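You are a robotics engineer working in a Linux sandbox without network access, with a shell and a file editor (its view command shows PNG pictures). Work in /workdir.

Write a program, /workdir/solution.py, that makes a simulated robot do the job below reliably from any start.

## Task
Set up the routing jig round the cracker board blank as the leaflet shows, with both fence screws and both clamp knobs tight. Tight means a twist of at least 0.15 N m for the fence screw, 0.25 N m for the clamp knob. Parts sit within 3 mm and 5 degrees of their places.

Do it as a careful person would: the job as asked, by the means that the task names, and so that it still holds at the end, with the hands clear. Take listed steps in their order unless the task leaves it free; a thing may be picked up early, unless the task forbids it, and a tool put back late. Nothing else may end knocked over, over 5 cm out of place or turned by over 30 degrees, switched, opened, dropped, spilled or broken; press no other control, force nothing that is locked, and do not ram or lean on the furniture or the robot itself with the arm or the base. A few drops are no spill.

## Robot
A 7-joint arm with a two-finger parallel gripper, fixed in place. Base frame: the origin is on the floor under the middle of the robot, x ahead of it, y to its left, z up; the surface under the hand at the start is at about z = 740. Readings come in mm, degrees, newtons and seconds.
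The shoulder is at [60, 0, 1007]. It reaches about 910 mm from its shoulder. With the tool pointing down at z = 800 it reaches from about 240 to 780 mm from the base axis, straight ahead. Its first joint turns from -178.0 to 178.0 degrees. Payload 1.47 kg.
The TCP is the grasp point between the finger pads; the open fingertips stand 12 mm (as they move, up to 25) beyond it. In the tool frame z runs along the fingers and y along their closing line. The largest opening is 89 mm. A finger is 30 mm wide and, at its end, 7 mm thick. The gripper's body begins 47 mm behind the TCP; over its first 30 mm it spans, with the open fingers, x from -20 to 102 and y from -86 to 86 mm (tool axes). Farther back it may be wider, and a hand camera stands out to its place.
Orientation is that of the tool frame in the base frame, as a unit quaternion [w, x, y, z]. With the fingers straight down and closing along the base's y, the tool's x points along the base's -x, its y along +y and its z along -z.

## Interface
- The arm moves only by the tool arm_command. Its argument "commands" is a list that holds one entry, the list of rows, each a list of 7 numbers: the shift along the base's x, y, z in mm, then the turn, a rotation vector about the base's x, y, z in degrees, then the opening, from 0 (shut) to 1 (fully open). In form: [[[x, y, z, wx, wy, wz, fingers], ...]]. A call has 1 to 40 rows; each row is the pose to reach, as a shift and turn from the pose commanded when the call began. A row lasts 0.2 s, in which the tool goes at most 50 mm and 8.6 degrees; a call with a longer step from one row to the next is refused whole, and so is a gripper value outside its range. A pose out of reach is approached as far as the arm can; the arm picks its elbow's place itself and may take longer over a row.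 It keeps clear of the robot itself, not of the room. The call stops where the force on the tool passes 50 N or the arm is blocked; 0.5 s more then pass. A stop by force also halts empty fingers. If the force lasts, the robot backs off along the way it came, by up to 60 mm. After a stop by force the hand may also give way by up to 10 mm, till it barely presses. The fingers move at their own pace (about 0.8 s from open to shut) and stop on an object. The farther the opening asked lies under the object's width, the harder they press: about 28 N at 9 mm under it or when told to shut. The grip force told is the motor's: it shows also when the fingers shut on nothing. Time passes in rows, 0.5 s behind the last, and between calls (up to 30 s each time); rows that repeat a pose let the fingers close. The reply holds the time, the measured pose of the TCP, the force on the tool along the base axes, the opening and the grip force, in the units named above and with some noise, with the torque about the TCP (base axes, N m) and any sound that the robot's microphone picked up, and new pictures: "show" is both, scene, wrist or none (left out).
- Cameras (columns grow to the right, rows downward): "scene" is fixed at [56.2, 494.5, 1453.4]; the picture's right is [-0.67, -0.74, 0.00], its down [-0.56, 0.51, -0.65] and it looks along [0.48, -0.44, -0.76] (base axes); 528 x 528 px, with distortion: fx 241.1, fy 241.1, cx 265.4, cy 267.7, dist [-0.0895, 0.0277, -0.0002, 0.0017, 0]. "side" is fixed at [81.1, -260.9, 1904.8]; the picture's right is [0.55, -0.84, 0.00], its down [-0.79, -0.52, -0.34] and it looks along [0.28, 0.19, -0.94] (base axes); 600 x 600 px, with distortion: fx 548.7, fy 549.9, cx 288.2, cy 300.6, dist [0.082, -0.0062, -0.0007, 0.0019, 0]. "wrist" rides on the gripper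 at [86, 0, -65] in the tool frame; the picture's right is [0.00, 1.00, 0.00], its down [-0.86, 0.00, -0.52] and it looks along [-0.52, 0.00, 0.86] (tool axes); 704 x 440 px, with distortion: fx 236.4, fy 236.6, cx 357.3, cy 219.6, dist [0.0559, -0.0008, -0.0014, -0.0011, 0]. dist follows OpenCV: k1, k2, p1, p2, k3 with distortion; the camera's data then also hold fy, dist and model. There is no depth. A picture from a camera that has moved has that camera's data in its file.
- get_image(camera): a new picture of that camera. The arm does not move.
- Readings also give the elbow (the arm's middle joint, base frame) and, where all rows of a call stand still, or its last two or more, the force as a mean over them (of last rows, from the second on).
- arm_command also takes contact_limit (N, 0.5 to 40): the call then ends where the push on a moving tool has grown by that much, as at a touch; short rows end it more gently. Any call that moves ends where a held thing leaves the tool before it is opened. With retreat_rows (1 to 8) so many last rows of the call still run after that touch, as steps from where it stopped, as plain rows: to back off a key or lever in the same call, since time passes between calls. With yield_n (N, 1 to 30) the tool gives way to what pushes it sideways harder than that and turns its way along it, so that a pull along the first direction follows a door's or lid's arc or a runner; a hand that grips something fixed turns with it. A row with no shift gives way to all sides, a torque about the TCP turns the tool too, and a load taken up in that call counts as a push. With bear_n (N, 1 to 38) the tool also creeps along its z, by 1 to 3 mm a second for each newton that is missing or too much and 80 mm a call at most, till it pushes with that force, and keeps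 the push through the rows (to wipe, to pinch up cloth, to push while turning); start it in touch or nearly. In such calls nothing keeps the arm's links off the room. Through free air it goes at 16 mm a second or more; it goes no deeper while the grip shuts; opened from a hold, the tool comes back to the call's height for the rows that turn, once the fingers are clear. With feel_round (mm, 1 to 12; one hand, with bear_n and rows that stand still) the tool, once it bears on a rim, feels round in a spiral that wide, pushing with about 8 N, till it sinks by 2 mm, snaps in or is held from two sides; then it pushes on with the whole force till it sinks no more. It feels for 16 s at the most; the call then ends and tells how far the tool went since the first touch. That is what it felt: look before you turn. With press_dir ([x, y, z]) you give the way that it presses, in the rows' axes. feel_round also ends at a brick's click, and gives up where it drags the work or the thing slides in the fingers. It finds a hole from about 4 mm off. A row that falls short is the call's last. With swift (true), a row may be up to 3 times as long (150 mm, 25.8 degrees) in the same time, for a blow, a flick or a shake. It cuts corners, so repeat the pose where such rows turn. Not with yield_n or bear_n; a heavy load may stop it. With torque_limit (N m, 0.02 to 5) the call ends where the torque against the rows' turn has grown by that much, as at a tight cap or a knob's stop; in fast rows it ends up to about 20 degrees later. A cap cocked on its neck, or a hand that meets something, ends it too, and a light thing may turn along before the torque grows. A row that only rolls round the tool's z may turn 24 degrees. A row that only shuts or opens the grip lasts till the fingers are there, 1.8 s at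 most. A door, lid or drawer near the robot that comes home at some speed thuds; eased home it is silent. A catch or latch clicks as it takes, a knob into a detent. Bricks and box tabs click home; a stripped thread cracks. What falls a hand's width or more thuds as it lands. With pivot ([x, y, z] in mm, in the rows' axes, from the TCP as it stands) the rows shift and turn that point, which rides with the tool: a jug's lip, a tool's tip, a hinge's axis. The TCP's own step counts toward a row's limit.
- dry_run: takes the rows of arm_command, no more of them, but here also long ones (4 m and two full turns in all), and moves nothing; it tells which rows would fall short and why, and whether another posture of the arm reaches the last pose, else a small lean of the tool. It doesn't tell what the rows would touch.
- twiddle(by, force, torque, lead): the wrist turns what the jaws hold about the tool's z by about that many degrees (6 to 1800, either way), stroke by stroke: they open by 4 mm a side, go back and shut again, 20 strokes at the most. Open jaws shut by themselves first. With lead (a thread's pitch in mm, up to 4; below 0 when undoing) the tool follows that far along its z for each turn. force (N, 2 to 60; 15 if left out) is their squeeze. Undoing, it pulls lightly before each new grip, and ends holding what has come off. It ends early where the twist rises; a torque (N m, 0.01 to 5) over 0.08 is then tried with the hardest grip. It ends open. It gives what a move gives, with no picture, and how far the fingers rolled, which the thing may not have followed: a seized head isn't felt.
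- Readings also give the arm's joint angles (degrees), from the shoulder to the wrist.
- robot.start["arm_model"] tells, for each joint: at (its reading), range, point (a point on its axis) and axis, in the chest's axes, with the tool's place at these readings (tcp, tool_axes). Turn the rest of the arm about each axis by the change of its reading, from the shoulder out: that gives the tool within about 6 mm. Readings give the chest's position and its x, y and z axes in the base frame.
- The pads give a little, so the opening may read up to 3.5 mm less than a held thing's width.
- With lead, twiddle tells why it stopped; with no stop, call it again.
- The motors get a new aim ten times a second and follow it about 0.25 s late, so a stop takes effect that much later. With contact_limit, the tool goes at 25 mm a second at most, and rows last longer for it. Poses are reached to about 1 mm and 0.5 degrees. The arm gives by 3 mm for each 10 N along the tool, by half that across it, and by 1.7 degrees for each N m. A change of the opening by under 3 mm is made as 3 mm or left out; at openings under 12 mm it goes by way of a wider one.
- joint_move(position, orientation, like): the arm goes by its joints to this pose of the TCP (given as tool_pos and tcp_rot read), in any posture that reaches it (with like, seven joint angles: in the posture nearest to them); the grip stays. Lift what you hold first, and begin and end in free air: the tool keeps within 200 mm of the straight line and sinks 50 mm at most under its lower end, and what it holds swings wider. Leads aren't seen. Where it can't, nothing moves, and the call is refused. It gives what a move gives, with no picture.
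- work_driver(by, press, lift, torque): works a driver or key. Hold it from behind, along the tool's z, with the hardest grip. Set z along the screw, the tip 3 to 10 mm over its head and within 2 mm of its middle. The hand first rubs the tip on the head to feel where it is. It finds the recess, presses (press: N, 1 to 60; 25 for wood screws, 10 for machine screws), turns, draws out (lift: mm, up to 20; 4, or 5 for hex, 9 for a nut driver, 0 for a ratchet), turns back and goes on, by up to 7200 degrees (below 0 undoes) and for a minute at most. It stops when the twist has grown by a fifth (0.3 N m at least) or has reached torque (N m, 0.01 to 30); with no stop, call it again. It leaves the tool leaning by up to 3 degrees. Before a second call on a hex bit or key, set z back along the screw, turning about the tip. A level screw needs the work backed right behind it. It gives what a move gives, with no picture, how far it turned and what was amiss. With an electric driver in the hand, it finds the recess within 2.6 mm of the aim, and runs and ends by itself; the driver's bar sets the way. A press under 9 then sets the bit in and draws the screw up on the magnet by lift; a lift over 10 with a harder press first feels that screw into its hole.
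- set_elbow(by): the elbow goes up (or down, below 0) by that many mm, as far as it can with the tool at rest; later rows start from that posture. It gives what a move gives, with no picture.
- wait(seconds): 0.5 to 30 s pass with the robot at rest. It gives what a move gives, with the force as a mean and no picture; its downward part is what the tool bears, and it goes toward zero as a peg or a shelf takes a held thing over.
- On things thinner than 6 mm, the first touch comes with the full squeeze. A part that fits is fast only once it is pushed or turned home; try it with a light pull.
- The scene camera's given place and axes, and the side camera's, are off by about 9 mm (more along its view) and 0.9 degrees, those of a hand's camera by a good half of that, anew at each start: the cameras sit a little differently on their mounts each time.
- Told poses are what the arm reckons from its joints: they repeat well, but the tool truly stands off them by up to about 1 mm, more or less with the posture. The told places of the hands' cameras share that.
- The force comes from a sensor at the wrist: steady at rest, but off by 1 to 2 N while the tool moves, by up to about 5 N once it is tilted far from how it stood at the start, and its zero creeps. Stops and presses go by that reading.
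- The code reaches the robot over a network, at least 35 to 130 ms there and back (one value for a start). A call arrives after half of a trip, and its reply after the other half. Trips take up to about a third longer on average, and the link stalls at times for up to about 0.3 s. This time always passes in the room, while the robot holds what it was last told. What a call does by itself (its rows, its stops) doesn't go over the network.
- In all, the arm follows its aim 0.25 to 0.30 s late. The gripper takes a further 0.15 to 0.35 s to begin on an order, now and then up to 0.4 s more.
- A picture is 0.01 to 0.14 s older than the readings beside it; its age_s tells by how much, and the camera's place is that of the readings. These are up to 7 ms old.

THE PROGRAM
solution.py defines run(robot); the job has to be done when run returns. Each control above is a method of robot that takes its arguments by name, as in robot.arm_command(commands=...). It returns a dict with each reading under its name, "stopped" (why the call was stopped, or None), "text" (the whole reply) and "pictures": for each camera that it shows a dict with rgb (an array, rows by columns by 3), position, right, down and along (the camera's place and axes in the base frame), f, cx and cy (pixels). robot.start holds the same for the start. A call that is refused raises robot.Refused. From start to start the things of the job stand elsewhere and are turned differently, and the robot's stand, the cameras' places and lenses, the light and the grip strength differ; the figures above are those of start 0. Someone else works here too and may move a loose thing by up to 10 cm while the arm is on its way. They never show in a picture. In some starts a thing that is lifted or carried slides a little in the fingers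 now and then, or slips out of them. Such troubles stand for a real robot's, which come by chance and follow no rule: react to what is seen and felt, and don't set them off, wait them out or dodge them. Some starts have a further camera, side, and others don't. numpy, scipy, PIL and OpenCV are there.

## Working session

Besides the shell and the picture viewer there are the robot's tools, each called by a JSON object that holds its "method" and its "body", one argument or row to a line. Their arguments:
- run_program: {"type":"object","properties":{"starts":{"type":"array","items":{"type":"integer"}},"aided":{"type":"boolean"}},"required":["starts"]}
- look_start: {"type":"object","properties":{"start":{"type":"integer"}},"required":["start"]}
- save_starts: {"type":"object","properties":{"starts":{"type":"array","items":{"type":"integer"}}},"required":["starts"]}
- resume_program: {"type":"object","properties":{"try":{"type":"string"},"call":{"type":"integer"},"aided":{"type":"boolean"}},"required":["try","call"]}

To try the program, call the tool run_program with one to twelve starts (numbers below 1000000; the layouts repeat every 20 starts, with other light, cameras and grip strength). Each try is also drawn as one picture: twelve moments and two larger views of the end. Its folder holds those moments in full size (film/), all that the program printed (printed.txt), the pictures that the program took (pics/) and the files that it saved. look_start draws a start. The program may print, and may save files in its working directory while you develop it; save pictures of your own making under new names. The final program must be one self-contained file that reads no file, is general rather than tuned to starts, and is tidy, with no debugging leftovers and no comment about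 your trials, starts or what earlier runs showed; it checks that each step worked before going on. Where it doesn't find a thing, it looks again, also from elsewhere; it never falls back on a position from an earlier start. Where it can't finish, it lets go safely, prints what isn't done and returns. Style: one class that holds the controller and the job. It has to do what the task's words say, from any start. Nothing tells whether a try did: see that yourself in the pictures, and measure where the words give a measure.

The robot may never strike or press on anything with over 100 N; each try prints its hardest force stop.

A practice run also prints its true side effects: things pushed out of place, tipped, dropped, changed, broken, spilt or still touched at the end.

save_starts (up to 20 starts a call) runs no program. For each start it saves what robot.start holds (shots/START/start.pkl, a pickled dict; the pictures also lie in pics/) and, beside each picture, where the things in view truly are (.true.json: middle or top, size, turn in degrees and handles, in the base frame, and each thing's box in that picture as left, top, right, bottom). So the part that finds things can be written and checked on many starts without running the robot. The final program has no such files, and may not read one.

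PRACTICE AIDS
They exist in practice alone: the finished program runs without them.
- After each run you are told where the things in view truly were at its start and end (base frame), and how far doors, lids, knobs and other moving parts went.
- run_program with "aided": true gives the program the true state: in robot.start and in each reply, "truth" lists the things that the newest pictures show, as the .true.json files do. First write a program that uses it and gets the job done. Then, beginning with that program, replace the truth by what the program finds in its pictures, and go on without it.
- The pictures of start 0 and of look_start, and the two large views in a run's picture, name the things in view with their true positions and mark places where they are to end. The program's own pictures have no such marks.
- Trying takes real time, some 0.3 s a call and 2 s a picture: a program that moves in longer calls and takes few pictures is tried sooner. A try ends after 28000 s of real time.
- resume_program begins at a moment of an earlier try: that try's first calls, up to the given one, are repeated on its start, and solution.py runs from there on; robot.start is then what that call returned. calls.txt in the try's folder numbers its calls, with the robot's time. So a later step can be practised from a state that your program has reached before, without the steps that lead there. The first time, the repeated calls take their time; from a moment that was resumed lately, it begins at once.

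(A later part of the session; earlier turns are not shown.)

```bash
cd /workdir; sed -n 420,900p dev/jig.py
```

```text
        if np.linalg.norm(rotvec(R1 @ R0.T)) < 20:
            yaw1 = yaw0 + wrap(yaw1 - yaw0)
        rest = turn("z", -yaw0) @ R0
        lean = rotvec(turn("z", -yaw1) @ R1 @ rest.T)
        count = int(max(np.linalg.norm(p1 - p0) / step, np.hypot(yaw1 - yaw0, np.linalg.norm(lean)) / 7)) + 1
        return [(p0 + f * (p1 - p0), turn("z", yaw0 + f * (yaw1 - yaw0))
                 @ Rotation.from_rotvec(f * lean, degrees=True).as_matrix() @ rest)
                for f in np.arange(1, count + 1) / count]

    def glide(self, p, R=None, step=25.0, **options):
        return self.follow(self.line((self.p, self.R), (p, self.R if R is None else R), step), **options)

    def settle(self, p, R):
        """Goes to a nearby pose as exactly as the arm can."""
        for _ in range(4):
            if np.linalg.norm(self.p - p) < 0.3 and np.linalg.norm(rotvec(R @ self.R.T)) < 0.25:
                break
            self.follow(self.line((self.p, self.R), (p, R), 15) + [(p, R)])

    def feel(self, p, R, force=4.0, step=1.5):
        """Creeps to a pose, or till it touches something; tells how far short it stopped."""
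        self.glide(p, R, step, contact_limit=force)
        return np.linalg.norm(self.p - p)

    def grip(self, width):
        self.opening = float(np.clip(width / FULL_OPENING, 0, 1))
        self.follow([(self.p, self.R)] * 2)

    def overhead(self):
        """A pose high over the jig."""
        return self.on_jig(0, -60, 260), self.attitude(bearing(self.jig.p - self.shoulder), 0)

    def routes(self, p, R):
        """Ways to a pose by the joints, round or over what is in the way, as poses and postures."""
        things = self.things + self.floors
        need = min(12.0, self.room(self.p, self.R, self.width, things, self.held) - 2,
                   self.room(p, R, self.width, things, self.held) - 2)

        def lifted(at, axes, lift):
            inward = (self.shoulder - at) * (1, 1, 0)
            inward *= ramp(np.linalg.norm(inward), 420, 600) / 700
            return [(at + lift * (UP + inward), axes)] if lift else []

        def free(first, last):
            shares = np.linspace(0, 1, int(abs(last - first).max() / 3) + 2)
            poses = (self.forward(first + f * (last - first))[:2] for f in shares)
            return all(self.room(*pose, self.width, things, self.held) >= need for pose in poses)

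        detours = [[]] if self.jig is None else [[], [self.overhead()]]
        lifts = (0, 0), (60, 0), (0, 60), (60, 60), (130, 130), (0, 130), (220, 220)
        for detour, (leave, arrive) in itertools.product(detours, lifts):
            poses = lifted(self.p, self.R, leave) + detour + lifted(p, R, arrive) + [(p, R)]
            postures = [self.inverse(*pose) for pose in poses]
            if all(joints is not None for joints in postures) and all(
                    map(free, [self.joints] + postures, postures)):
                yield zip(poses, postures)

    def fly(self, p, R, untangle=True):
        """Goes to a pose by the joints; tells whether it did."""
        if self.inverse(p, R) is None:
            return False
        for route in itertools.islice(self.routes(p, R), 4):
            try:
                for (at, axes), joints in route:
                    quaternion = np.roll(Rotation.from_matrix(axes).as_quat(), 1)
                    self.note(self.robot.joint_move(position=at.tolist(), orientation=quaternion.tolist(),
                                                    like=joints.tolist()))
                    if self.reply["stopped"]:
                        return False
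                return True
            except self.robot.Refused:
                continue
        posture = self.inverse(self.p, self.R)
        if untangle and self.jig is not None and (posture is None or abs(posture - self.joints).max() > 20):
            self.traverse(*self.overhead())
            return self.fly(p, R, False)
        return False

    def traverse(self, p, R):
        """Goes to a pose along straight lines, no higher than it has to; tells whether it did."""
        things = self.things + self.floors
        start = self.p, self.R
        need = min(12.0, self.room(*start, self.width, things, self.held) - 1,
                   self.room(p, R, self.width, things, self.held) - 1)
        abreast = self.on_jig(0.8 * self.jig.R[:, 0] @ (self.p - self.jig.p), -30)
        for height, detour in itertools.product(np.arange(0, 200, 12) + max(self.p[2], p[2]), (False, True)):
            corners = [(np.r_[self.p[:2], height], self.R), (np.r_[p[:2], height], R), (p, R)]
            if detour:
                corners.insert(1, (np.r_[abreast[:2], height], self.R))
            poses = sum((self.line(a, b, 30) for a, b in zip([start] + corners, corners)), [])
            if all(self.room(*pose, self.width, things, self.held) >= need for pose in poses) and all(
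                    np.linalg.norm(at - 247 * axes[:, 2] - self.shoulder) < 722 for at, axes in poses):
                return self.follow(poses)
        return False

    def carry(self, p, R):
        """Takes the held part to a pose; tells whether it is there and still held."""
        return self.holding() and (self.traverse(p, R) or self.holding() and self.fly(p, R)) and self.holding()

    def holding(self):
        return self.held is not None and self.width > 0.6 * self.gripped

    # ------------------------------------------------------------------ pictures

    def snap(self):
        """A picture from the hand camera with what is needed to measure in it."""
        reply = self.note(self.robot.arm_command(commands=[[[0, 0, 0, 0, 0, 0, self.opening]]], show="wrist"))
        picture = reply["pictures"]["wrist"]
        view = Record(rgb=np.array(picture["rgb"], np.uint8), p=self.p, R=self.R, width=self.width,
                      told_eye=np.array(picture["position"], float),
                      told_axes=np.array([picture[axis] for axis in ("right", "down", "along")], float),
                      f=np.array([picture["f"], picture["fy"]]), centre=np.array([picture["cx"], picture["cy"]]),
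                      dist=np.array(picture["dist"], float))
        self.aim(view)
        if self.cast is not None:
            self.prepare(view)
        return view

    def aim(self, view):
        view.eye = view.told_eye + self.mount[:3] @ view.told_axes
        view.axes = Rotation.from_rotvec(self.mount[3:], degrees=True).as_matrix() @ view.told_axes

    @staticmethod
    def project(view, points):
        local = (points - view.eye) @ view.axes.T
        flat = np.clip(local[..., :2] / np.maximum(local[..., 2:], 1e-3), -2.2, 2.2)
        x, y = flat[..., 0], flat[..., 1]
        k1, k2, p1, p2, k3 = view.dist
        r2 = x * x + y * y
        gain = 1 + r2 * (k1 + r2 * (k2 + r2 * k3))
        return np.stack([x * gain + 2 * p1 * x * y + p2 * (r2 + 2 * x * x),
                         y * gain + 2 * p2 * x * y + p1 * (r2 + 2 * y * y)], -1) * view.f + view.centre

    @staticmethod
    def in_picture(view, pixels):
        return ((pixels > 4) & (pixels < np.array(view.rgb.shape[1::-1]) - 5)).all(-1)

    @staticmethod
    def plane(middle, R, half_length, half_width, cell):
        x, y = np.meshgrid(np.arange(-half_length, half_length + 1e-6, cell),
                           np.arange(-half_width, half_width + 1e-6, cell))
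        return middle + np.stack([x, y, 0 * x], -1) @ R.T

    def prepare(self, view):
        """Adds the colour maps to a view, and the mask of what the fingers leave open."""
        rgb = view.rgb.astype(np.float32)
        logs = np.log(cv2.GaussianBlur(rgb, (0, 0), 0.7) + 6)
        red, blue = (logs[..., i] - logs[..., 1] - cast for i, cast in zip((0, 2), self.cast.tolist()))

        def near(r, b, zero, one):
            return ramp(np.hypot(red - r, blue - b), zero, one)

        def spread(image):
            small = cv2.resize(image, None, fx=0.25, fy=0.25, interpolation=cv2.INTER_AREA)
            return cv2.resize(cv2.GaussianBlur(small, (0, 0), 7), image.shape[::-1])

        green, wood, grey = near(-0.18, 0.14, 0.08, 0.04), near(0.05, -0.07, 0.15, 0.09), near(-0.12, 0.22, 0.24, 0.14)
        ground = np.maximum(green, wood) + 1e-3
        light = logs[..., 1] - spread(logs[..., 1] * ground) / spread(ground)
        gleam = ramp(light, 0.1, 0.25) * ramp(blue + 2 * red, -0.15, -0.25) * ramp(blue, 0.12, 0.05)
        tints = {
            "green": green,
            "paper": grey,
            "dark": grey * ramp(light, -0.3, -0.55),
            "white": grey * ramp(light, -0.4, -0.2) * ramp(red, -0.24, -0.19)
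            * np.maximum(ramp(red + blue, -0.01, 0.05), ramp(light, 0.12, 0.25)),
            "blue": ramp(blue - red, 0.45, 0.62),
            "red": ramp(red + 0.6 * blue, 0.42, 0.52),
            "brass": np.maximum(ramp(blue + 1.2 * red, -0.15, -0.3), gleam) * ramp(red, 0.45, 0.35),
            "beech": near(0.23, -0.1, 0.13, 0.07),
            "ply": wood * ramp(light, -0.3, -0.1),
            "brown": near(0.17, -0.2, 0.25, 0.15) * ramp(light, -0.05, -0.25),
            "orange": ramp(red, 0.16, 0.26) * ramp(red + 0.6 * blue, 0.7, 0.55)
            * np.maximum(ramp(light, -0.9, -0.6), ramp(red - blue, 0.7, 1.0)),
        }
        view.tints = {name: np.uint8(255 * tint + 0.5) for name, tint in tints.items()}
        view.smooth = np.uint16(64 * cv2.GaussianBlur(rgb, (0, 0), 0.6))
        mask = np.zeros(view.rgb.shape[:2], np.uint8)
        mask[1:-25, 1:-1] = 1
        for box in self.finger_boxes(view.width):
            corners = self.project(view, view.p + np.array(list(itertools.product(*box))) @ view.R.T)
            cv2.fillConvexPoly(mask, cv2.convexHull(corners.round().astype(np.int32)), 0)
        view.open = cv2.erode(mask, np.ones((5, 5)))

    def view_pose(self, target, yaw, tilt, distance, raised=0.0):
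        """The tool's pose that shows a target at a distance, raised above the picture's middle."""
        R = self.attitude(yaw, tilt)
        sight = R @ turn("y", raised - 31) @ UP
        return Record(p=target - distance * sight - R @ (86, 0, -65), R=R, sight=sight, distance=distance)

    def look_at(self, target, count, wide=False, ignore=None):
        """Pictures of a place from directions that tell its position well."""
        self.grip(0)
        distances = (230, 270, 320) if wide else (170, 205, 250, 310)
        options, out = [], bearing(target - self.shoulder)
        screens = [thing for thing in self.things if thing is not ignore]
        for yaw, tilt, raised in itertools.product(range(-120, 121, 30), (0, -20, -40), (4, 22)):
            for distance in distances:
                pose = self.view_pose(target, out + yaw, tilt, distance, raised)
                if pose.p[2] > self.jig.p[2] + 85 and self.room(pose.p, pose.R, 0, self.things) > 14:
                    pose.joints = self.inverse(pose.p, pose.R)
                    ray = target - np.arange(25, 140, 5)[:, None] * pose.sight
                    hidden = any(self.distance(thing, ray).min() < 6 for thing in screens)
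                    pose.weight = (0.1 if hidden else 1.0) * (1 + tilt / 150 - raised / 100) * (200 / distance) ** 2
                    options += [] if pose.joints is None else [pose]
                    break

        def doubt(poses):
            known = sum(pose.weight * (np.eye(3) - np.outer(pose.sight, pose.sight)) for pose in poses)
            return np.trace(np.linalg.inv(known + 0.02 * np.eye(3)))

        def way(pose):
            return abs(pose.joints - self.joints).max()

        views, taken = [], []
        while options and len(views) < count:
            chosen = []
            while len(chosen) < min(count - len(views), len(options)):
                chosen.append(min((pose for pose in options if not any(pose is c for c in chosen)),
                                  key=lambda pose: doubt(taken + chosen + [pose]) * (1 + way(pose) / 2000)))
            pose = min(chosen, key=way)
            options = [other for other in options if other is not pose]
            if self.fly(pose.p, pose.R):
                taken.append(pose)
                views.append(self.snap())
        return views

    # ------------------------------------------------------------------ the base

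    def dark_spots(self, view, grid):
        """How much each cell of a 2 mm grid looks like a hole."""
        pixels = self.project(view, grid)
        grey = cv2.GaussianBlur(np.log(sample(view.rgb.mean(2), pixels) + 8), (0, 0), 0.8)
        spots = cv2.morphologyEx(grey, cv2.MORPH_BLACKHAT, cv2.getStructuringElement(cv2.MORPH_ELLIPSE, (11, 11)))
        return cv2.GaussianBlur(spots * self.in_picture(view, pixels), (0, 0), 1.2)

    def match_base(self, view, height):
        """How many of the base's holes a view shows in their pattern, and the base's pose."""
        grid = self.plane(np.r_[view.eye[:2], height], np.eye(3), 520, 520, 2)
        dark = self.dark_spots(view, grid)
        peaks = (dark == ndimage.maximum_filter(dark, 9)) & (dark > 0.25)
        spots = grid[peaks][np.argsort(-dark[peaks])[:150]] @ (1, 1j, 0)
        holes, best = BASE_HOLES @ (1, 1j, 0), (0.0, None)
        for a, b in ((3, 4), (0, 1), (2, 4)):
            turns = (spots[None] - spots[:, None]) / (holes[b] - holes[a])
            for i, j in np.argwhere(abs(abs(turns) - 1) < 0.07):
                middle = spots[i] - turns[i, j] * holes[a]
                misses = abs((middle + turns[i, j] * holes)[:, None] - spots).min(1)
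                count = np.exp(-(misses / 5) ** 2).sum()
                if count > best[0]:
                    R = turn("z", np.angle(turns[i, j], deg=True))
                    best = count, self.thing("base", (middle.real, middle.imag, height), R)
        return best

    def find_base(self):
        """Looks down on the table from high up till the base shows."""
        self.grip(0)
        height, out = self.shoulder[2] - 247, bearing(self.p - self.shoulder)
        best = 0.0, None
        for reach, side in itertools.product((340, 460), sorted((-15, 15, 45, -45), key=lambda a: abs(a - out))):
            p = self.shoulder + turn("z", side) @ (reach, 0, 75)
            if self.fly(p, self.attitude(side, -25)):
                best = max(best, self.match_base(self.snap(), height), key=lambda match: match[0])
            if best[0] > 6.2:
                break
        if best[0] < 5.2:
            raise Stuck("the jig's base was not found")
        self.place_base(best[1])

    def place_base(self, base):
        self.jig = base
        self.floors = [base, self.thing("table", base.p, base.R)]
        self.things = [self.thing(kind, base.p, base.R) for kind in ("fittings", "beside the table")]

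    def hole_pixel(self, view, middle, radius, search):
        """Where a hole of the base, expected about there, lies in a view; None if it is unclear."""
        grid = self.plane(middle, np.eye(3), search + 10, search + 10, 0.5)
        pixels = self.project(view, grid)
        if not self.in_picture(view, pixels).all():
            return None
        grey = np.float32(view.rgb[..., 2] if radius > 6 else view.rgb.mean(2))
        patch = np.log(sample(grey, pixels) + 8)
        blob = (cv2.GaussianBlur(patch, (0, 0), 6) - cv2.GaussianBlur(patch, (0, 0), 12))[20:-20, 20:-20]
        middle = grid[20:-20, 20:-20].reshape(-1, 3)[blob.argmin()].copy()
        angles = np.linspace(0, 2 * np.pi, 48, endpoint=False)
        spokes = np.c_[np.cos(angles), np.sin(angles), 0 * angles]
        for span in (3, 1.5, 1.5):
            radii = radius + np.arange(-span, span, 0.1)
            profiles = sample(grey, self.project(view, middle + spokes[:, None] * radii[:, None]), cv2.INTER_CUBIC)
            rim = radii[ndimage.gaussian_filter1d(profiles, 4, axis=1, order=1, mode="nearest").argmax(1)]
            fit = least_squares(lambda x: x[2] + spokes[:, :2] @ x[:2] - rim, [0, 0, radius],
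                                loss="cauchy", f_scale=0.2)
            middle[:2] += fit.x[:2]
        sharp = np.percentile(abs(fit.fun), 80) < 0.4 and abs(fit.x[2] - radius) < 1
        return self.project(view, middle) if sharp else None

    def pattern_shift(self, view):
        """By how much the base's holes appear displaced in a view."""
        dark = np.minimum(self.dark_spots(view, self.plane(self.jig.p, self.jig.R, 260, 110, 2)), 0.7)
        votes = sum(dark[round(35 + y / 2):, round(110 + x / 2):][:41, :41] for x, y, _ in BASE_HOLES)
        row, column = np.unravel_index(ndimage.gaussian_filter(votes, 1).argmax(), votes.shape)
        return self.jig.R @ (2 * column - 40, 2 * row - 40, 0)

    def calibrate(self):
        """Measures the base's pose and the camera's mount together, on the base's holes."""
        views, away = [], bearing(self.jig.R[:, 1])
        for x, yaw, tilt in ((-90, -110, 0), (110, -80, 18), (-100, -50, -30), (0, -25, 15), (0, 0, -15),
                             (100, 50, -30), (0, 70, -40), (-110, 80, 18), (90, 110, 0)):
            pose = self.view_pose(self.on_jig(x, -15), away + yaw, tilt, 250, 5)
            if self.fly(pose.p, pose.R):
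                views.append(self.snap())

        def holes(x):
            return x[6:9] + BASE_HOLES @ turn("z", x[9]).T

        def misses(x):
            self.mount = x[:6]
            for view in views:
                self.aim(view)
            places = holes(x)
            return np.ravel([self.project(view, places[i]) - pixel for view, i, pixel in seen])

        x = np.r_[self.mount, self.jig.p, bearing(self.jig.R[:, 0])]
        for search in (5, 2):
            seen = [(view, i, self.hole_pixel(view, hole, BASE_HOLE_RADII[i], search)) for view in views
                    for i, hole in enumerate(holes(x) + (self.pattern_shift(view) if search > 2 else 0))]
            seen = [entry for entry in seen if entry[2] is not None]
            if len(seen) < 12:
                raise Stuck("the base's holes were not seen well enough")
            x = least_squares(misses, x, loss="soft_l1", f_scale=0.3).x
            error = np.median(abs(misses(x)))
        if error > 0.6:
            raise Stuck("the hand camera could not be calibrated")
        self.place_base(self.thing("base", x[6:9], turn("z", x[9])))
        colours = []
        for view in views:
            pixels = self.project(view, self.plane(self.jig.p, self.jig.R, 130, 40, 10))
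            colours.append(sample(view.rgb, pixels)[self.in_picture(view, pixels) & (pixels[..., 1] < 250)])
        colours = np.vstack(colours)
        logs = np.log(colours[colours[:, 0] <= max(235, np.percentile(colours[:, 0], 10))] + 6)
        self.cast = np.median(logs[:, ::2] - logs[:, 1:2], 0)
        for view in views:
            self.prepare(view)
        return views

    # ------------------------------------------------------------------ finding parts

    def tint_map(self, views, tint, grid):
        """How much of a colour the views agree on at each point of a grid."""
        total = weight = 0
        for view in views:
            pixels = self.project(view, grid)
            share = sample(view.open, pixels) * ramp(np.linalg.norm(grid - view.eye, axis=-1), 650, 350)
            total, weight = total + share * sample(view.tints[tint], pixels) / 255, weight + share
        return (total / np.maximum(weight, 1)).astype(np.float32)

    def stencils(self, kind, tilt, cell):
        """For each yaw of a resting part: its turn, and a filter that answers to its footprint."""
        if ("stencils", kind, tilt) not in self.cache:
            look, found = LOOKS[kind], []
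            period = 360 if tilt % 180 else look.period or look.step
            for yaw in np.arange(0, period, look.step):
                R = turn("z", yaw) @ tipped(kind, tilt)
                cells = (self.solid(kind) @ R[:2].T / cell).round().astype(int)
                half = abs(cells).max(0) + 4
                mask = np.zeros(2 * half[::-1] + 1, np.float32)
                mask[cells[:, 1] + half[1], cells[:, 0] + half[0]] = 1
                ring = cv2.dilate(mask, cv2.getStructuringElement(cv2.MORPH_ELLIPSE, (7, 7))) - mask
                found.append((R, mask / mask.sum() - 0.8 * ring / ring.sum()))
            self.cache["stencils", kind, tilt] = found
        return self.cache["stencils", kind, tilt]

    def propose(self, kind, views, middle, span, levels):
        """Rough poses of a kind of part that rests on one of the levels, within a span of a place."""
        length = SHAPES[kind][0][2][2]
        cell, rim = (3.0 if length > 30 else 1.5), max(length, 25) + 12
        grid = self.plane(middle * (1, 1, 0), self.jig.R, span[0] + rim, span[1] + rim, cell)
        maps, guesses = {}, []
        for tilt in LOOKS[kind].rests:
            stencils = self.stencils(kind, tilt, cell)
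            lift = self.underside(kind, stencils[0][0])
            bulk = stencils[0][0][2, 2] * np.mean(SHAPES[kind][0][:2])
            best, choice = np.zeros(grid.shape[:2]), np.zeros(grid.shape[:2] + (2,))
            for level in {"key": LEVELS[1:3], "socket": LEVELS[1:2]}.get(kind, levels) if tilt == 0 else levels:
                height = 3 * round((self.jig.p[2] + level + lift + bulk) / 3)
                if height not in maps:
                    maps[height] = self.tint_map(views, LOOKS[kind].tint, grid + height * UP)
                for index, (_, stencil) in enumerate(stencils if maps[height].max() > 0.3 else []):
                    answer = cv2.filter2D(maps[height], -1, stencil, borderType=cv2.BORDER_CONSTANT)
                    choice[answer > best] = index, self.jig.p[2] + level + lift
                    best = np.maximum(best, answer)
            peaks = np.argwhere((best == ndimage.maximum_filter(best, 7)) & (best > 0.22)
                                & self.within(grid, middle, span))
            for row, column in peaks[np.argsort(-best[tuple(peaks.T)])][:2 * LOOKS[kind].count + 2]:
                index, height = choice[row, column]
                guesses.append(self.thing(kind, grid[row, column] + height * UP, self.jig.R @ stencils[int(index)][0]))
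        if LOOKS[kind].period == 360:
            guesses += [self.thing(kind, guess.p, turn("z", 180) @ guess.R) for guess in guesses]
        return guesses

    def visible_edges(self, part, view, screens):
        """The edge points of a part that a view shows, and which of them are its silhouette."""
        edges = self.edges(part.kind)
        points = part.p + edges[:, :3] @ part.R.T
        sight = view.eye - points
        sight /= np.linalg.norm(sight, axis=1, keepdims=True)
        first, second = (((edges[:, i:i + 3] @ part.R.T) * sight).sum(1) > 0 for i in (6, 9))
        silhouette = first != second
        keep = np.nonzero(silhouette | (first & (edges[:, 12] > 0)))[0]
        keep = keep[sample(view.open, self.project(view, points[keep])[None])[0] > 0]
        rays = points[keep, None] + sight[keep, None] * np.geomspace(1, 110, 60 if part.kind == "key" else 18)[:, None]
        clear = np.ones(len(keep), bool)
        for thing in [part] + screens if len(keep) else []:
            clear &= self.distance(thing, rays).min(1) > -0.25
        return edges[keep[clear]], silhouette[keep[clear]]

    def probe_edges(self, part, view, edges, silhouette, reach):
        """Seeks each edge point's edge in the picture, across it and within about reach."""
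        points = part.p + edges[:, :3] @ part.R.T
        pixel = np.linalg.norm(view.eye - points, axis=1) / view.f[0]
        across = np.cross(view.eye - points, edges[:, 3:6] @ part.R.T)
        outward = (across * ((edges[:, 6:9] + edges[:, 9:12]) @ part.R.T)).sum(1)
        across *= (np.where(outward < 0, -1, 1) / (np.linalg.norm(across, axis=1) + 1e-9))[:, None]
        half = int(2 * reach / pixel.mean()) + 7
        steps = np.arange(-half, half + 1) / 2
        start = self.project(view, points)
        lines = start[:, None] + (self.project(view, points + across * pixel[:, None]) - start)[:, None] * steps[:, None]
        colour = sample(view.smooth, lines, cv2.INTER_CUBIC) / 64
        tint = sample(view.tints[LOOKS[part.kind].tint], lines) / 255
        strength = np.linalg.norm(colour[:, 4:-2] - colour[:, 2:-4], axis=2) / (colour[:, 3:-3].mean(2) + 60)
        outer = silhouette & (edges[:, 13] == 0)
        merit = np.sqrt(strength) * np.where(outer[:, None], np.clip(0.4 + tint[:, :-6] - tint[:, 6:], 0.05, 1), 0.5)
        merit *= np.exp(-0.5 * (steps[3:-3] * pixel[:, None] / reach) ** 2)
        peak = (strength[:, 1:-1] >= strength[:, :-2]) & (strength[:, 1:-1] > strength[:, 2:])
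        row, best = np.arange(len(points)), (merit[:, 1:-1] * peak).argmax(1)
        a, b, c = (strength[row, best + i] for i in range(3))
        offset = steps[best + 4] + 0.25 * np.clip((a - c) / np.minimum(a - 2 * b + c, -1e-6), -1, 1)
        trust = ramp(b, 0.015, 0.06) * peak[row, best]
        return points, across, offset * pixel, trust, pixel, tint[:, half - 5], silhouette

    def refine(self, guess, views, reaches=(5, 4, 3, 2, 1.5, 1.2), slack=(8, 8, 8, 12, 12, 12), frame=None):
        """Fits a part's edges to the views; slack is how far it may shift and turn in a frame."""
        part = self.thing(guess.kind, guess.p, guess.R)
        extent = SHAPES[part.kind][0][2][2] + 70
        screens = [thing for thing in self.things + self.floors
                   if thing is not guess and self.distance(thing, part.p) < extent]
        axes = np.kron(np.eye(2), np.eye(3) if frame is None else frame)
        stiffness = axes @ np.diag(1 / np.r_[slack[:3], np.radians(slack[3:])] ** 2) @ axes.T
        for index, reach in enumerate(reaches):
            if index % 2 == 0:
                seen = [(view, *self.visible_edges(part, view, screens)) for view in views]
                seen = [entry for entry in seen if entry[2].sum() > 8]
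            if not seen:
                return part
            found = zip(*(self.probe_edges(part, *entry, reach) for entry in seen))
            points, across, offset, trust, pixel, tint, silhouette = map(np.concatenate, found)
            lever = np.c_[across, np.cross(points - part.p, across)]
            drift = np.r_[part.p - guess.p, np.radians(rotvec(part.R @ guess.R.T))]
            step = np.zeros(6)
            for _ in range(4):
                weight = trust / pixel ** 2 / (1 + ((offset - lever @ step) / (0.35 * reach)) ** 2)
                step = np.linalg.solve(lever.T @ (lever * weight[:, None]) + stiffness,
                                       lever.T @ (weight * offset) - stiffness @ drift)
            part.p, part.R = part.p + step[:3], Rotation.from_rotvec(step[3:]).as_matrix() @ part.R
        agreement = trust * np.exp(-((offset - lever @ step) / (0.4 + 0.6 * pixel)) ** 2)
        shown = ramp(silhouette.sum() * 1.0 / len(views), 5, 25)
        part.score = agreement[silhouette].mean() * np.sqrt(tint[silhouette].mean()) * shown
        return part

    @staticmethod
    def at_rest(part):
        """The nearest turn in which a part can rest on level ground."""
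        tilt, hinge = slope(part.R[:, 2]), np.cross(UP, part.R[:, 2]) + 1e-9
        rest = min(LOOKS[part.kind].rests, key=lambda angle: abs(angle - tilt))
        return rotation((rest - tilt) * hinge / np.linalg.norm(hinge)) @ part.R

    def measure(self, guess, views):
        """Fits a thing freely, and then as resting on a level surface if it nearly does."""
        free = self.refine(guess, views)
        if is_lying(free) and 0.3 < free.score < 0.66:  # it may be propped up, or lie the other way round
            hinge = np.cross(UP, free.R[:, 2]) / np.linalg.norm(free.R[:2, 2])
```

```bash
cd /workdir; sed -n 900,1330p dev/jig.py
```

```text
            hinge = np.cross(UP, free.R[:, 2]) / np.linalg.norm(free.R[:2, 2])
            others = [self.thing(free.kind, free.p + 2 * UP, rotation(pitch * hinge) @ free.R)
                      for pitch in (25, -25, 155, 180, 205)]
            free = max([free] + [self.refine(other, views) for other in others], key=lambda fit: fit.score)
        R = self.at_rest(free)
        if free.score < DOUBTFUL or angle_between(R, free.R) > (2.3 if is_long(free.kind) else 16):
            return free
        rise = min(self.jig.p[2] + np.array(LEVELS) + self.underside(free.kind, R) - free.p[2], key=abs)
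        level = abs(rise) < 4
        rested = self.refine(self.thing(free.kind, free.p + level * rise * UP, R), views, (2, 1.5, 1.2),
                             (8, 8, 0.02 if level else 8, 0.02, 0.02, 12))
        return rested if rested.score > (0.75 if level else 0.9) * free.score else free

    def overlaps(self, part, other):
        if part.kind == other.kind and np.linalg.norm(part.p - other.p) < 14:
            return True
        points = part.p + self.solid(part.kind)[::11] @ part.R.T
        return (self.distance(other, points) < (-1 if other.kind in LOOKS else -3)).mean() > 0.12

    @staticmethod
    def merit(thing):
        """Which of two overlapping fits is believed: a knob's lobes look like screws."""
        return thing.score + 0.4 * (thing.kind == "knob" and thing.score > 0.35)

    def within(self, p, middle, span):
        return (abs((p - middle) @ self.jig.R)[..., :2] <= span).all(-1)

    def over_base(self, p):
        return self.within(p, self.jig.p, SHAPES["base"][0][2][2:4])

    def scan(self, views, middle, span, kinds):
        """Brings what is known of the loose things within a span of a place up to date."""
        seated = [thing.kind for thing in self.things if thing.seated]
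        levels = LEVELS[:3 + ("fence" in seated) + ("template" in seated)]
        for kind in kinds:
            count = LOOKS[kind].count - seated.count(kind)
            if count == 0:
                continue
            old = [thing for thing in self.loose(kind) if self.within(thing.p, middle, span)]
            self.forget(*old)
            fits = [self.measure(guess, views) for guess in old + self.propose(kind, views, middle, span, levels)]
            for thing in old:
                thing.score, thing.fresh = min(0.85 * thing.score, SURE), False
            for fit in sorted(fits + old, key=lambda fit: -fit.score):
                if fit.score < DOUBTFUL or not self.within(fit.p, self.jig.p, TABLE_SPAN):
                    continue
                rivals = [thing for thing in self.things + self.floors if self.overlaps(fit, thing)]
                if all(rival.kind in LOOKS and not rival.seated and self.merit(rival) < self.merit(fit)
                       for rival in rivals):
                    self.forget(*rivals)
                    self.things.append(fit)
            self.forget(*(thing for thing in self.loose(kind)[count:]
                          if thing.score < SURE or self.within(thing.p, middle, span)))
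        board = self.jig.p[2] + LEVELS[1]
        for key in self.loose("key")[:1]:
            upright = slope(key.R[:, 2]) < 15 and abs(key.p[2] - KEY_LENGTH - board) < 8
            if upright and key.fresh and not self.over_base(key.p):
                self.forget(*self.loose("key holder"))
                self.things.append(self.thing("key holder", np.r_[key.p[:2], board], self.at_rest(key)))

    def loose(self, kind):
        """The things of a kind that are not in their seats, the surest first."""
        return sorted((thing for thing in self.things if thing.kind == kind and not thing.seated),
                      key=lambda thing: -thing.score)

    def forget(self, *gone):
        self.things = [thing for thing in self.things if not any(thing is other for other in gone)]

    def table_views(self, places, distances):
        views = []
        for x, y in places:
            target = self.on_jig(x, y, -10)
            out = bearing(target - self.shoulder)
            for distance, tilt, yaw in itertools.product(distances, (-20, -35, -50, 0), (0, 60, -60)):
                pose = self.view_pose(target, out + yaw, tilt, distance)
                if self.room(pose.p, pose.R, 0, self.things) > 14 and self.fly(pose.p, pose.R):
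                    views.append(self.snap())
                    break
        return views

    def survey(self, views):
        """Finds the leaflet, the parts boards and all that lies on the table."""
        feet = self.propose("leaflet foot", views, self.on_jig(0, 215), (150, 100), [-20])
        feet = [foot for foot in feet if abs(wrap(bearing(foot.R[:, 0]) - bearing(self.jig.R[:, 0]), 180)) < 25]
        foot = feet[0] if feet else self.thing("leaflet foot", self.on_jig(0, 145, -20), self.jig.R)
        facing = foot.R * np.sign(foot.R[:, 1] @ self.jig.R[:, 1]) ** np.array([1, 1, 0])
        self.things.append(self.thing("leaflet", foot.p - 12 * facing[:, 1], facing @ turn("x", -27)))
        places = [(230, -150), (460, -130), (460, 30), (280, 30), (-250, -130), (-470, -100), (-420, 70)]
        views = views + self.table_views(places, (335,))
        for side in (-1, 1):
            grid = self.plane(self.on_jig(side * 410, 20, -11), self.jig.R, 190, 260, 2)
            green = cv2.morphologyEx(np.uint8(self.tint_map(views, "green", grid) > 0.6), cv2.MORPH_OPEN, np.ones((4, 4)))
            if green.sum() > 500:
                middle, size, yaw = cv2.minAreaRect(grid[green > 0][:, :2].astype(np.float32))
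                self.floors.append(self.thing("board", (*middle, self.jig.p[2]), turn("z", yaw),
                                              [(-20, -11, slab(size[0] + 4, size[1] + 4))]))
        self.scan(views, self.on_jig(0, 10), (600, 250), SCANNED)

    def search_table(self, kind, closely):
        """Looks the whole table over again for a part that is missing."""
        self.grip(0)
        rows = ((-170, -40, 110), (-480, -320, -160, 0, 160, 320, 480)) if closely else ((-130, 60), (-440, -150, 150, 440))
        places = [(x, y) for i, x in enumerate(rows[1]) for y in rows[0][::1 - 2 * (i % 2)]]
        views = self.table_views(places, (260, 330) if closely else (330, 380))
        self.scan(views, self.on_jig(0, 30), (600, 270), SCANNED if not closely else [kind])

    def inspect(self, part):
        """Measures a part closely where it is thought to be; None if it is not seen there."""
        small = not is_long(part.kind)
        views = self.look_at(part.p, 3, not small, part)
        if len(views) < 2:
            return None
        crowded = small and not self.over_base(part.p)
        neighbours = [kind for kind in SCANNED if not is_long(kind)]
        self.scan(views, part.p, (70, 70), neighbours if crowded else [part.kind])
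        found = [thing for thing in self.loose(part.kind)
                 if thing.fresh and thing.score >= SURE and np.linalg.norm(thing.p - part.p) < 30]
        if found:
            return min(found, key=lambda thing: np.linalg.norm(thing.p - part.p))
        self.forget(part)
        self.scan(views, part.p, (160, 160), [part.kind])
        return None

    def find(self, kind, near=None, avoid=()):
        """A loose part of a kind, measured closely; the one nearest to a place if that is given."""
        searches = 0
        for _ in range(14):
            def tried(thing):
                return sum(np.linalg.norm(thing.p - p) < 12 for other, p in self.dead_ends if other == kind)

            def rank(thing):
                return (any(np.linalg.norm(thing.p - p) < 12 for p in avoid), tried(thing), thing.score < SURE,
                        np.linalg.norm(thing.p - (self.jig.p if near is None else near)))

            sighting = min((thing for thing in self.loose(kind) if tried(thing) < 2), key=rank, default=None)
            if sighting is not None:
                part = self.inspect(sighting)
                if part is not None:
                    return part
                self.dead_ends.append((kind, sighting.p))
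            elif searches < 3:
                self.forget(*self.loose(kind))
                self.search_table(kind, closely=searches > 0)
                self.dead_ends = [entry for entry in self.dead_ends if entry[0] != kind]
                searches += 1
            else:
                break
        raise Stuck(f"no loose {kind} was found")

    # ------------------------------------------------------------------ planning a move

    def grips(self, part, to_seat):
        """Where the fingers can close on a part: their line, the width, the points met, the cost."""
        how, layers = HANDLING[part.kind], SHAPES[part.kind]
        period, R = LOOKS[part.kind].period, part.R
        lying = period == 0 and abs(R[2, 2]) < 0.98
        if lying:
            R = R @ turn("z", bearing(R[2]))
        for spin in range(0, 360, {0: 15, 60: 30}.get(period, 180)):
            frame = R @ turn("z", spin)
            if abs(frame[2, 1]) > 0.2:
                continue
            on_lobes = period == 60 and spin % 60 == 0
            columns = (0,) if period == 0 or on_lobes else (-11, 0, 11)
            for index, (bottom, top, outline, *_) in enumerate(layers[:1 + (lying and not to_seat)]):
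                heights = np.arange(bottom + 0.5, min(top, bottom + 16) if index else top)
                points = np.array([[(x, 0, z) for z in heights] for x in columns])
                yield (frame[:, 1], 2 * outline[2] if index else how.width + 6 * on_lobes,
                       part.p + how.middle * R[:, 1] + points @ frame.T, 5 * (on_lobes or index))
        if part.kind == "key" and abs(R[2, 2]) < 0.5 and abs(R[2, 0]) < 0.2:
            points = np.array([[(0, y, z) for z in np.arange(-8.5, 9)] for y in (-6, 0, 6)])
            for side in (1, -1):
                yield side * R[:, 0], 2 * layers[0][2][2], part.p + points @ R.T, 0
        if lying and not to_seat and abs(R[2, 2]) < 0.4:
            for side in (1, -1):
                across = side * R[:, 2] * (1, 1, 0) / np.linalg.norm(R[:2, 2])
                yield across, 2 * layers[0][1] + 1, part.p + np.arange(-3.5, 4)[None, :, None] * UP, 8

    def hold_at(self, part, R, width, points, to_seat):
        """The best place for the tool, turned to R, to grip these points of a part; or None."""
        how, tip, middle = HANDLING[part.kind], self.tip(width), points.mean((0, 1))
        x, z = np.meshgrid(np.arange(-14, 15, 2.0), tip - np.arange(-3, 22, 0.75))
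        offsets = np.c_[x.ravel(), 0 * x.ravel(), z.ravel()]
        inside = (points - middle) @ R + offsets[:, None, None]
        depth = np.minimum(15 - abs(inside[..., 0]), tip - inside[..., 2])
        hold = (ramp(depth, 0, 4) * (inside[..., 2] > tip - 26)).sum(2).mean(1)
        rim = [(x, tip) for x in (-15, -7.5, 0, 7.5, 15)] + [(x, tip - back) for x in (-15, 15) for back in (7, 14)]
        shut, wide = ((middle - offsets @ R.T)[:, None]
                      + np.array([(x, side * y, z) for x, z in rim for side in (1, -1)]) @ R.T
                      for y in (width / 2, width / 2 + 11))
        drop = np.maximum(how.ledge + 1.2 - ((shut - part.p) @ part.R[:, 2]).min(1), 0) * to_seat
        good = (hold > 3.2) & (drop <= how.fall)
        if not good.any():
            return None
        offsets, hold, drop, tips = offsets[good], hold[good], drop[good], np.hstack([shut[good], wide[good]])

        def clearance(things):
            near = [thing for thing in things if self.distance(thing, middle) < width / 2 + 45]
            return np.min([np.full(len(tips), 20.0)] + [self.distance(thing, tips).min(1) for thing in near], 0)

        gap, room = clearance(self.floors), clearance(self.things)
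        costs = 1.5 * np.maximum(min(0.85 * points.shape[1], 17 if to_seat else 9) - hold, 0) + 0.4 * drop
        costs += 0.12 * abs(offsets[:, 0] + 6 * (part.kind == "key")) + 0.3 * np.maximum(3 - gap, 0)
        costs += 0.02 * abs(tip - offsets[:, 2] - (14 if part.kind == "key" else -3))
        costs[(gap < 0.8) | (room < 0.8) | (clearance([part]) < -1.3)] = np.inf
        best = (costs + 0.8 * np.maximum(7 - room, 0)).argmin()
        if np.isinf(costs[best]):
            return None
        p = middle - R @ offsets[best]
        return Record(p=p, R=R, width=width, load=self.thing(part.kind, (part.p - p) @ R, R.T @ part.R),
                      drop=drop[best], gap=gap[best], spare=np.clip(hold[best] - 4, 1.2, 3.5), cost=costs[best])

    def holds(self, part, to_seat):
        """Poses of the tool that grip a part well, each as deep as is useful; the best first."""
        options = []
        for skew in (0, -20, 20) if is_lying(part) and not to_seat else (0,):
            squared = self.thing(part.kind, part.p, turn("z", skew) @ part.R)  # as the closing fingers turn it
            for (across, width, points, cost), tilt in itertools.product(self.grips(squared, to_seat), GRIP_TILTS):
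                R = self.tilted(across, tilt)
                seated = squared.R.T @ R
                if to_seat and (slope(-seated[:, 2]) > 64 or seated[2, 0] < -0.6):
                    continue
                within_reach = self.inverse(part.p - 20 * R[:, 2], R) is not None
                hold = within_reach and self.hold_at(squared, R, width, points, to_seat)
                if hold:
                    hold.cost += cost + abs(tilt) / 12 + abs(skew) / 2 + abs(self.wrist_turn(hold.p, R)) / 120
                    hold.cost += 8 * (part.kind == "key" and seated[2, 0] > -0.1)  # its tip is hidden
                    hold.cost += sum(4 for bad in self.bad_holds
                                     if np.linalg.norm(bad.p - hold.p) < 15 and angle_between(bad.R, R) < 20)
                    options.append(hold)
        return sorted(options, key=lambda option: option.cost)

    def crowding(self, p, R, widths, rise, part=None):
        """The cost of the room round a pose and above it; infinite if the hand cannot go there."""
        if self.room(p, R, widths[0], self.floors) < 0.2 or any(self.inverse(p + lift * UP, R) is None for lift in (0, rise)):
            return np.inf
        room = self.room(p, R, widths[0], self.things)
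        for lift in np.linspace(0, rise, 4):
            if room > 0.5:
                room = min(room, self.room(p + lift * UP, R, widths[1], self.things + [part] * (part is not None)))
        return 0.8 * max(7 - room, 0) if room > 0.5 else np.inf

    def setting(self, hold, poses, rise):
        """The cheapest way to bring a held part into one of the poses: cost, place and turn."""
        options = []
        for p, R in poses:
            axes = R @ hold.load.R.T
            if abs(axes[2, 1]) < 0.25:
                wrist = self.wrist_turn(p, axes)
                options.append(((abs(wrist - self.wrist_turn(hold.p, hold.R)) + abs(wrist)) / 120, p, R, axes))
        best = np.inf, None, None
        for cost, p, R, axes in sorted(options, key=lambda option: option[0]):
            if cost < best[0]:
                at = p + hold.drop * UP - axes @ hold.load.p
                cost += self.crowding(at, axes, (hold.width, hold.width + 8), rise)
                best = min(best, (cost, p, R), key=lambda option: option[0])
        return best

    def plan(self, part, poses, to_seat):
        """The cheapest way to take a part and bring it into one of the poses, if any are given; or None."""
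        known, best = self.things, None
        self.forget(part)
        for hold in self.holds(part, to_seat):
            if best is not None and hold.cost > best.cost - 1.5:
                break
            hold.rise = max(self.rise_over(part, hold.p, hold.R, hold.width), 55 * (part.kind == "key"))
            cost, hold.opening = min(
                (self.crowding(hold.p, hold.R, (hold.width, opening), hold.rise, part), opening)
                for opening in hold.width + np.array([16, 11, 7]))
            hold.cost += cost
            if poses and hold.cost < (best.cost if best else np.inf):
                cost, *hold.goal = self.setting(hold, poses, HANDLING[part.kind].travel + 20)
                hold.cost += cost
            if hold.cost < (best.cost if best else np.inf):
                best = hold
        self.things = known
        return best

    def seat_poses(self, kind, seat):
        """The poses in which a part rests in its seat, before any thread is turned."""
        p = self.on_jig(*seat) + (THREADS[kind].sink if kind in THREADS else 0) * UP
        step = LOOKS[kind].period if LOOKS[kind].period >= 180 else 15
        return [(p, self.jig.R @ turn("z", spin)) for spin in range(0, 360, step)]

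    def clearings(self, kind, R):
        """Sets of poses for a part, tilted like R, on free level ground; first near the jig's middle."""
        halves = SHAPES[kind][0][2][2:4] if is_long(kind) else (25, 25)
        patch = self.plane(np.zeros(3), self.jig.R, halves[0] + 10, halves[1] + 10, 10).reshape(-1, 3)
        square = turn("z", bearing(self.jig.R[:, 0]) - bearing(R[:, 0])) @ R
        turns = [turn("z", yaw) @ square for yaw in range(0, 360, 180 if is_long(kind) else 15)]
        places = itertools.product(range(-480, 481, 40), range(-135, 106, 40))
        used = []

        def gaps(things, points):
            return np.min([self.distance(thing, points) for thing in things], 0)

        for (x, y), level in itertools.product(sorted(places, key=lambda xy: np.hypot(*xy)), LEVELS[:3]):
            ground = self.on_jig(x, y, level + 1) + patch
            if (all(np.hypot(x - a, y - b) > 75 for a, b in used)
                    and (abs(gaps(self.floors, ground) - 1) < 0.5).mean() > 0.97
                    and gaps(self.things, ground + 5 * UP).min() > 12):
                used.append((x, y))
                p = self.on_jig(x, y, level + self.underside(kind, R))
                bodies = [p + self.solid(kind)[::11] @ axes.T for axes in turns]
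                yield [(p, axes) for axes, body in zip(turns, bodies)
                       if gaps(self.things, body).min() > 10 and gaps(self.floors, body).min() > -1]

    def stopovers(self, part, seats):
        """Poses on free ground from which a part can be seated: first those that forgive a small turn."""
        known, safe, tight = self.things, [], []
        self.forget(part, *(key for key in self.loose("key") if self.over_base(key.p)))
        for poses in itertools.islice(self.clearings(part.kind, self.at_rest(part)), 16):
            ways = [self.plan(self.thing(part.kind, *pose), seats, True) for pose in poses]
            costs = np.array([way.cost if way else np.inf for way in ways] or [np.inf])
            worst = np.max([costs, np.roll(costs, 1), np.roll(costs, -1)], 0)
            if np.isfinite(worst.min()):
                safe.append([pose for pose, cost in zip(poses, worst) if cost < worst.min() + 3])
            tight += [pose for pose, way in zip(poses, ways) if way]
            if len(safe) == 2:
                break
        self.things = known
        return sum(safe, []), tight

    def open_ground(self, part, R):
        """Poses for a part, tilted like R, on the first few clearings."""
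        known = self.things
        self.forget(part)
        poses = sum(itertools.islice(self.clearings(part.kind, R), 5), [])
        self.things = known
        return poses

    def relay_goals(self, part, seats):
        """Sets of poses to lay a part down in, those first that bring it nearest to being seated."""
        rest = self.at_rest(part)
        if part.R[2, 2] > -0.7:
            yield from self.stopovers(part, seats) if seats else ()
        else:
            spins = [turn("z", spin) for spin in range(0, 360, LOOKS[part.kind].period or 15)]
            for angle in (90, 110) if part.kind in ("knob", "key") else (90, 60):
                poses = self.open_ground(part, rest @ tipped(part.kind, angle))
                yield [(p, axes @ spin) for p, axes in poses[::2] for spin in spins]
        yield [(p, axes) for p, axes in self.open_ground(part, rest) if np.linalg.norm(p - part.p) > 60]

    def plan_relay(self, part, seats):
        """A way to lay a part down where, and so that, it is easier to take to its seat; or None."""
        if not self.plan(part, None, False):
            return None
        for poses in filter(None, self.relay_goals(part, seats)):
            for fall in (0, 4, 9):
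                hold = self.plan(part, [(p + fall * UP, axes) for p, axes in poses], False)
                if hold:
                    return hold
        return None

    # ------------------------------------------------------------------ handling

    def has_moved(self, part):
        """Whether a last look from above the grip fails to show the part where it was measured."""
        view, known = self.snap(), self.things
        self.forget(part)
        again = self.refine(part, [view], (3, 2, 1.5, 1.2), (4, 4, 0.3, 1, 1, 3))
        self.things = known
        return again.score < DOUBTFUL or np.linalg.norm(again.p - part.p) > (8 if is_long(part.kind) else 3)

    def lower_onto(self, hold):
        """Lowers the open fingers round a part, just clear of the ground; tells whether they got there."""
        self.feel(hold.p + 5 * UP, hold.R, 4, 4)
        if self.p[2] > hold.p[2] + 7:
            return False
        self.settle(hold.p + 4 * UP, hold.R)
        for force in (3, 5):
            self.feel(hold.p - (hold.gap + 1.5 if hold.gap < NEAR_GROUND else 0) * UP, hold.R, force, 0.7)
            if self.p[2] < hold.p[2] + 1.2:
                if self.reply["stopped"]:
                    self.settle(np.r_[hold.p[:2], self.p[2] + min(hold.gap, 1.5)], hold.R)
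                return True
        return self.p[2] < hold.p[2] + hold.spare

    def take(self, part, hold, check):
        """Grips a part and lifts it; tells whether it is in the hand."""
        above = hold.p + hold.rise * UP
        if not self.fly(above, hold.R):
            return False
        self.grip(hold.opening)
        self.settle(above, hold.R)
        if check and self.has_moved(part):
            return False
        if self.lower_onto(hold):
            astray = ((hold.p - self.p) * (1, 1, hold.gap >= NEAR_GROUND)) @ hold.R * (1, 0, 1)
            self.grip(0)
            if -4.5 < self.width - hold.width < 3 or abs(self.width - HANDLING[part.kind].width + 1.5) < 3:
                self.forget(part)
                self.held, self.gripped = self.thing(part.kind, hold.load.p + astray, hold.load.R), self.width
                if part.kind == "template" and not self.loose("spacers"):
                    self.things.append(self.thing("spacers", part.p, part.R))
            else:
                self.grip(hold.opening)
        self.feel(self.p + hold.rise * UP, hold.R, 25, 5)
        return self.held is not None

    def load_pose(self):
        return self.thing(self.held.kind, self.p + self.R @ self.held.p, self.R @ self.held.R)

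    def tool_for(self, p, R):
        """The pose of the tool that puts the held part at a pose."""
        axes = R @ self.held.R.T
        return p - axes @ self.held.p, axes

    def push(self, rest, depth=0.0):
        """The force on the tool, less that at rest, when it is told to stand deeper by so much."""
        self.follow([(self.p - depth * UP, self.R)] * 3)
        return self.force - rest

    def rings(self, *sizes):
        """Level offsets to try: for each radius and count a ring of them, visited criss-cross."""
        offsets = []
        for radius, count in sizes:
            shares = np.argsort(np.argsort(np.arange(count) * 0.382 % 1)) / count + self.dice.random()
            offsets += [turn("z", 360 * share) @ (radius, 0, 0) for share in shares]
        return offsets

    def travel(self, goal):
        """How far the held part goes from first meeting a seat to resting there."""
        in_fence = self.held.kind == "key" and self.over_base(goal[0])
        return LEVELS[3] if in_fence else HANDLING[self.held.kind].travel

    def insert(self, goal, drop):
        """Feels the held part into its seat, down to where it is let go; tells whether it went in."""
        travel = self.travel(goal)
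        ring = self.rings((1.2, 6), (2.3, 10), (3.5, 14))
        aim, guided = np.zeros(3), 0
```

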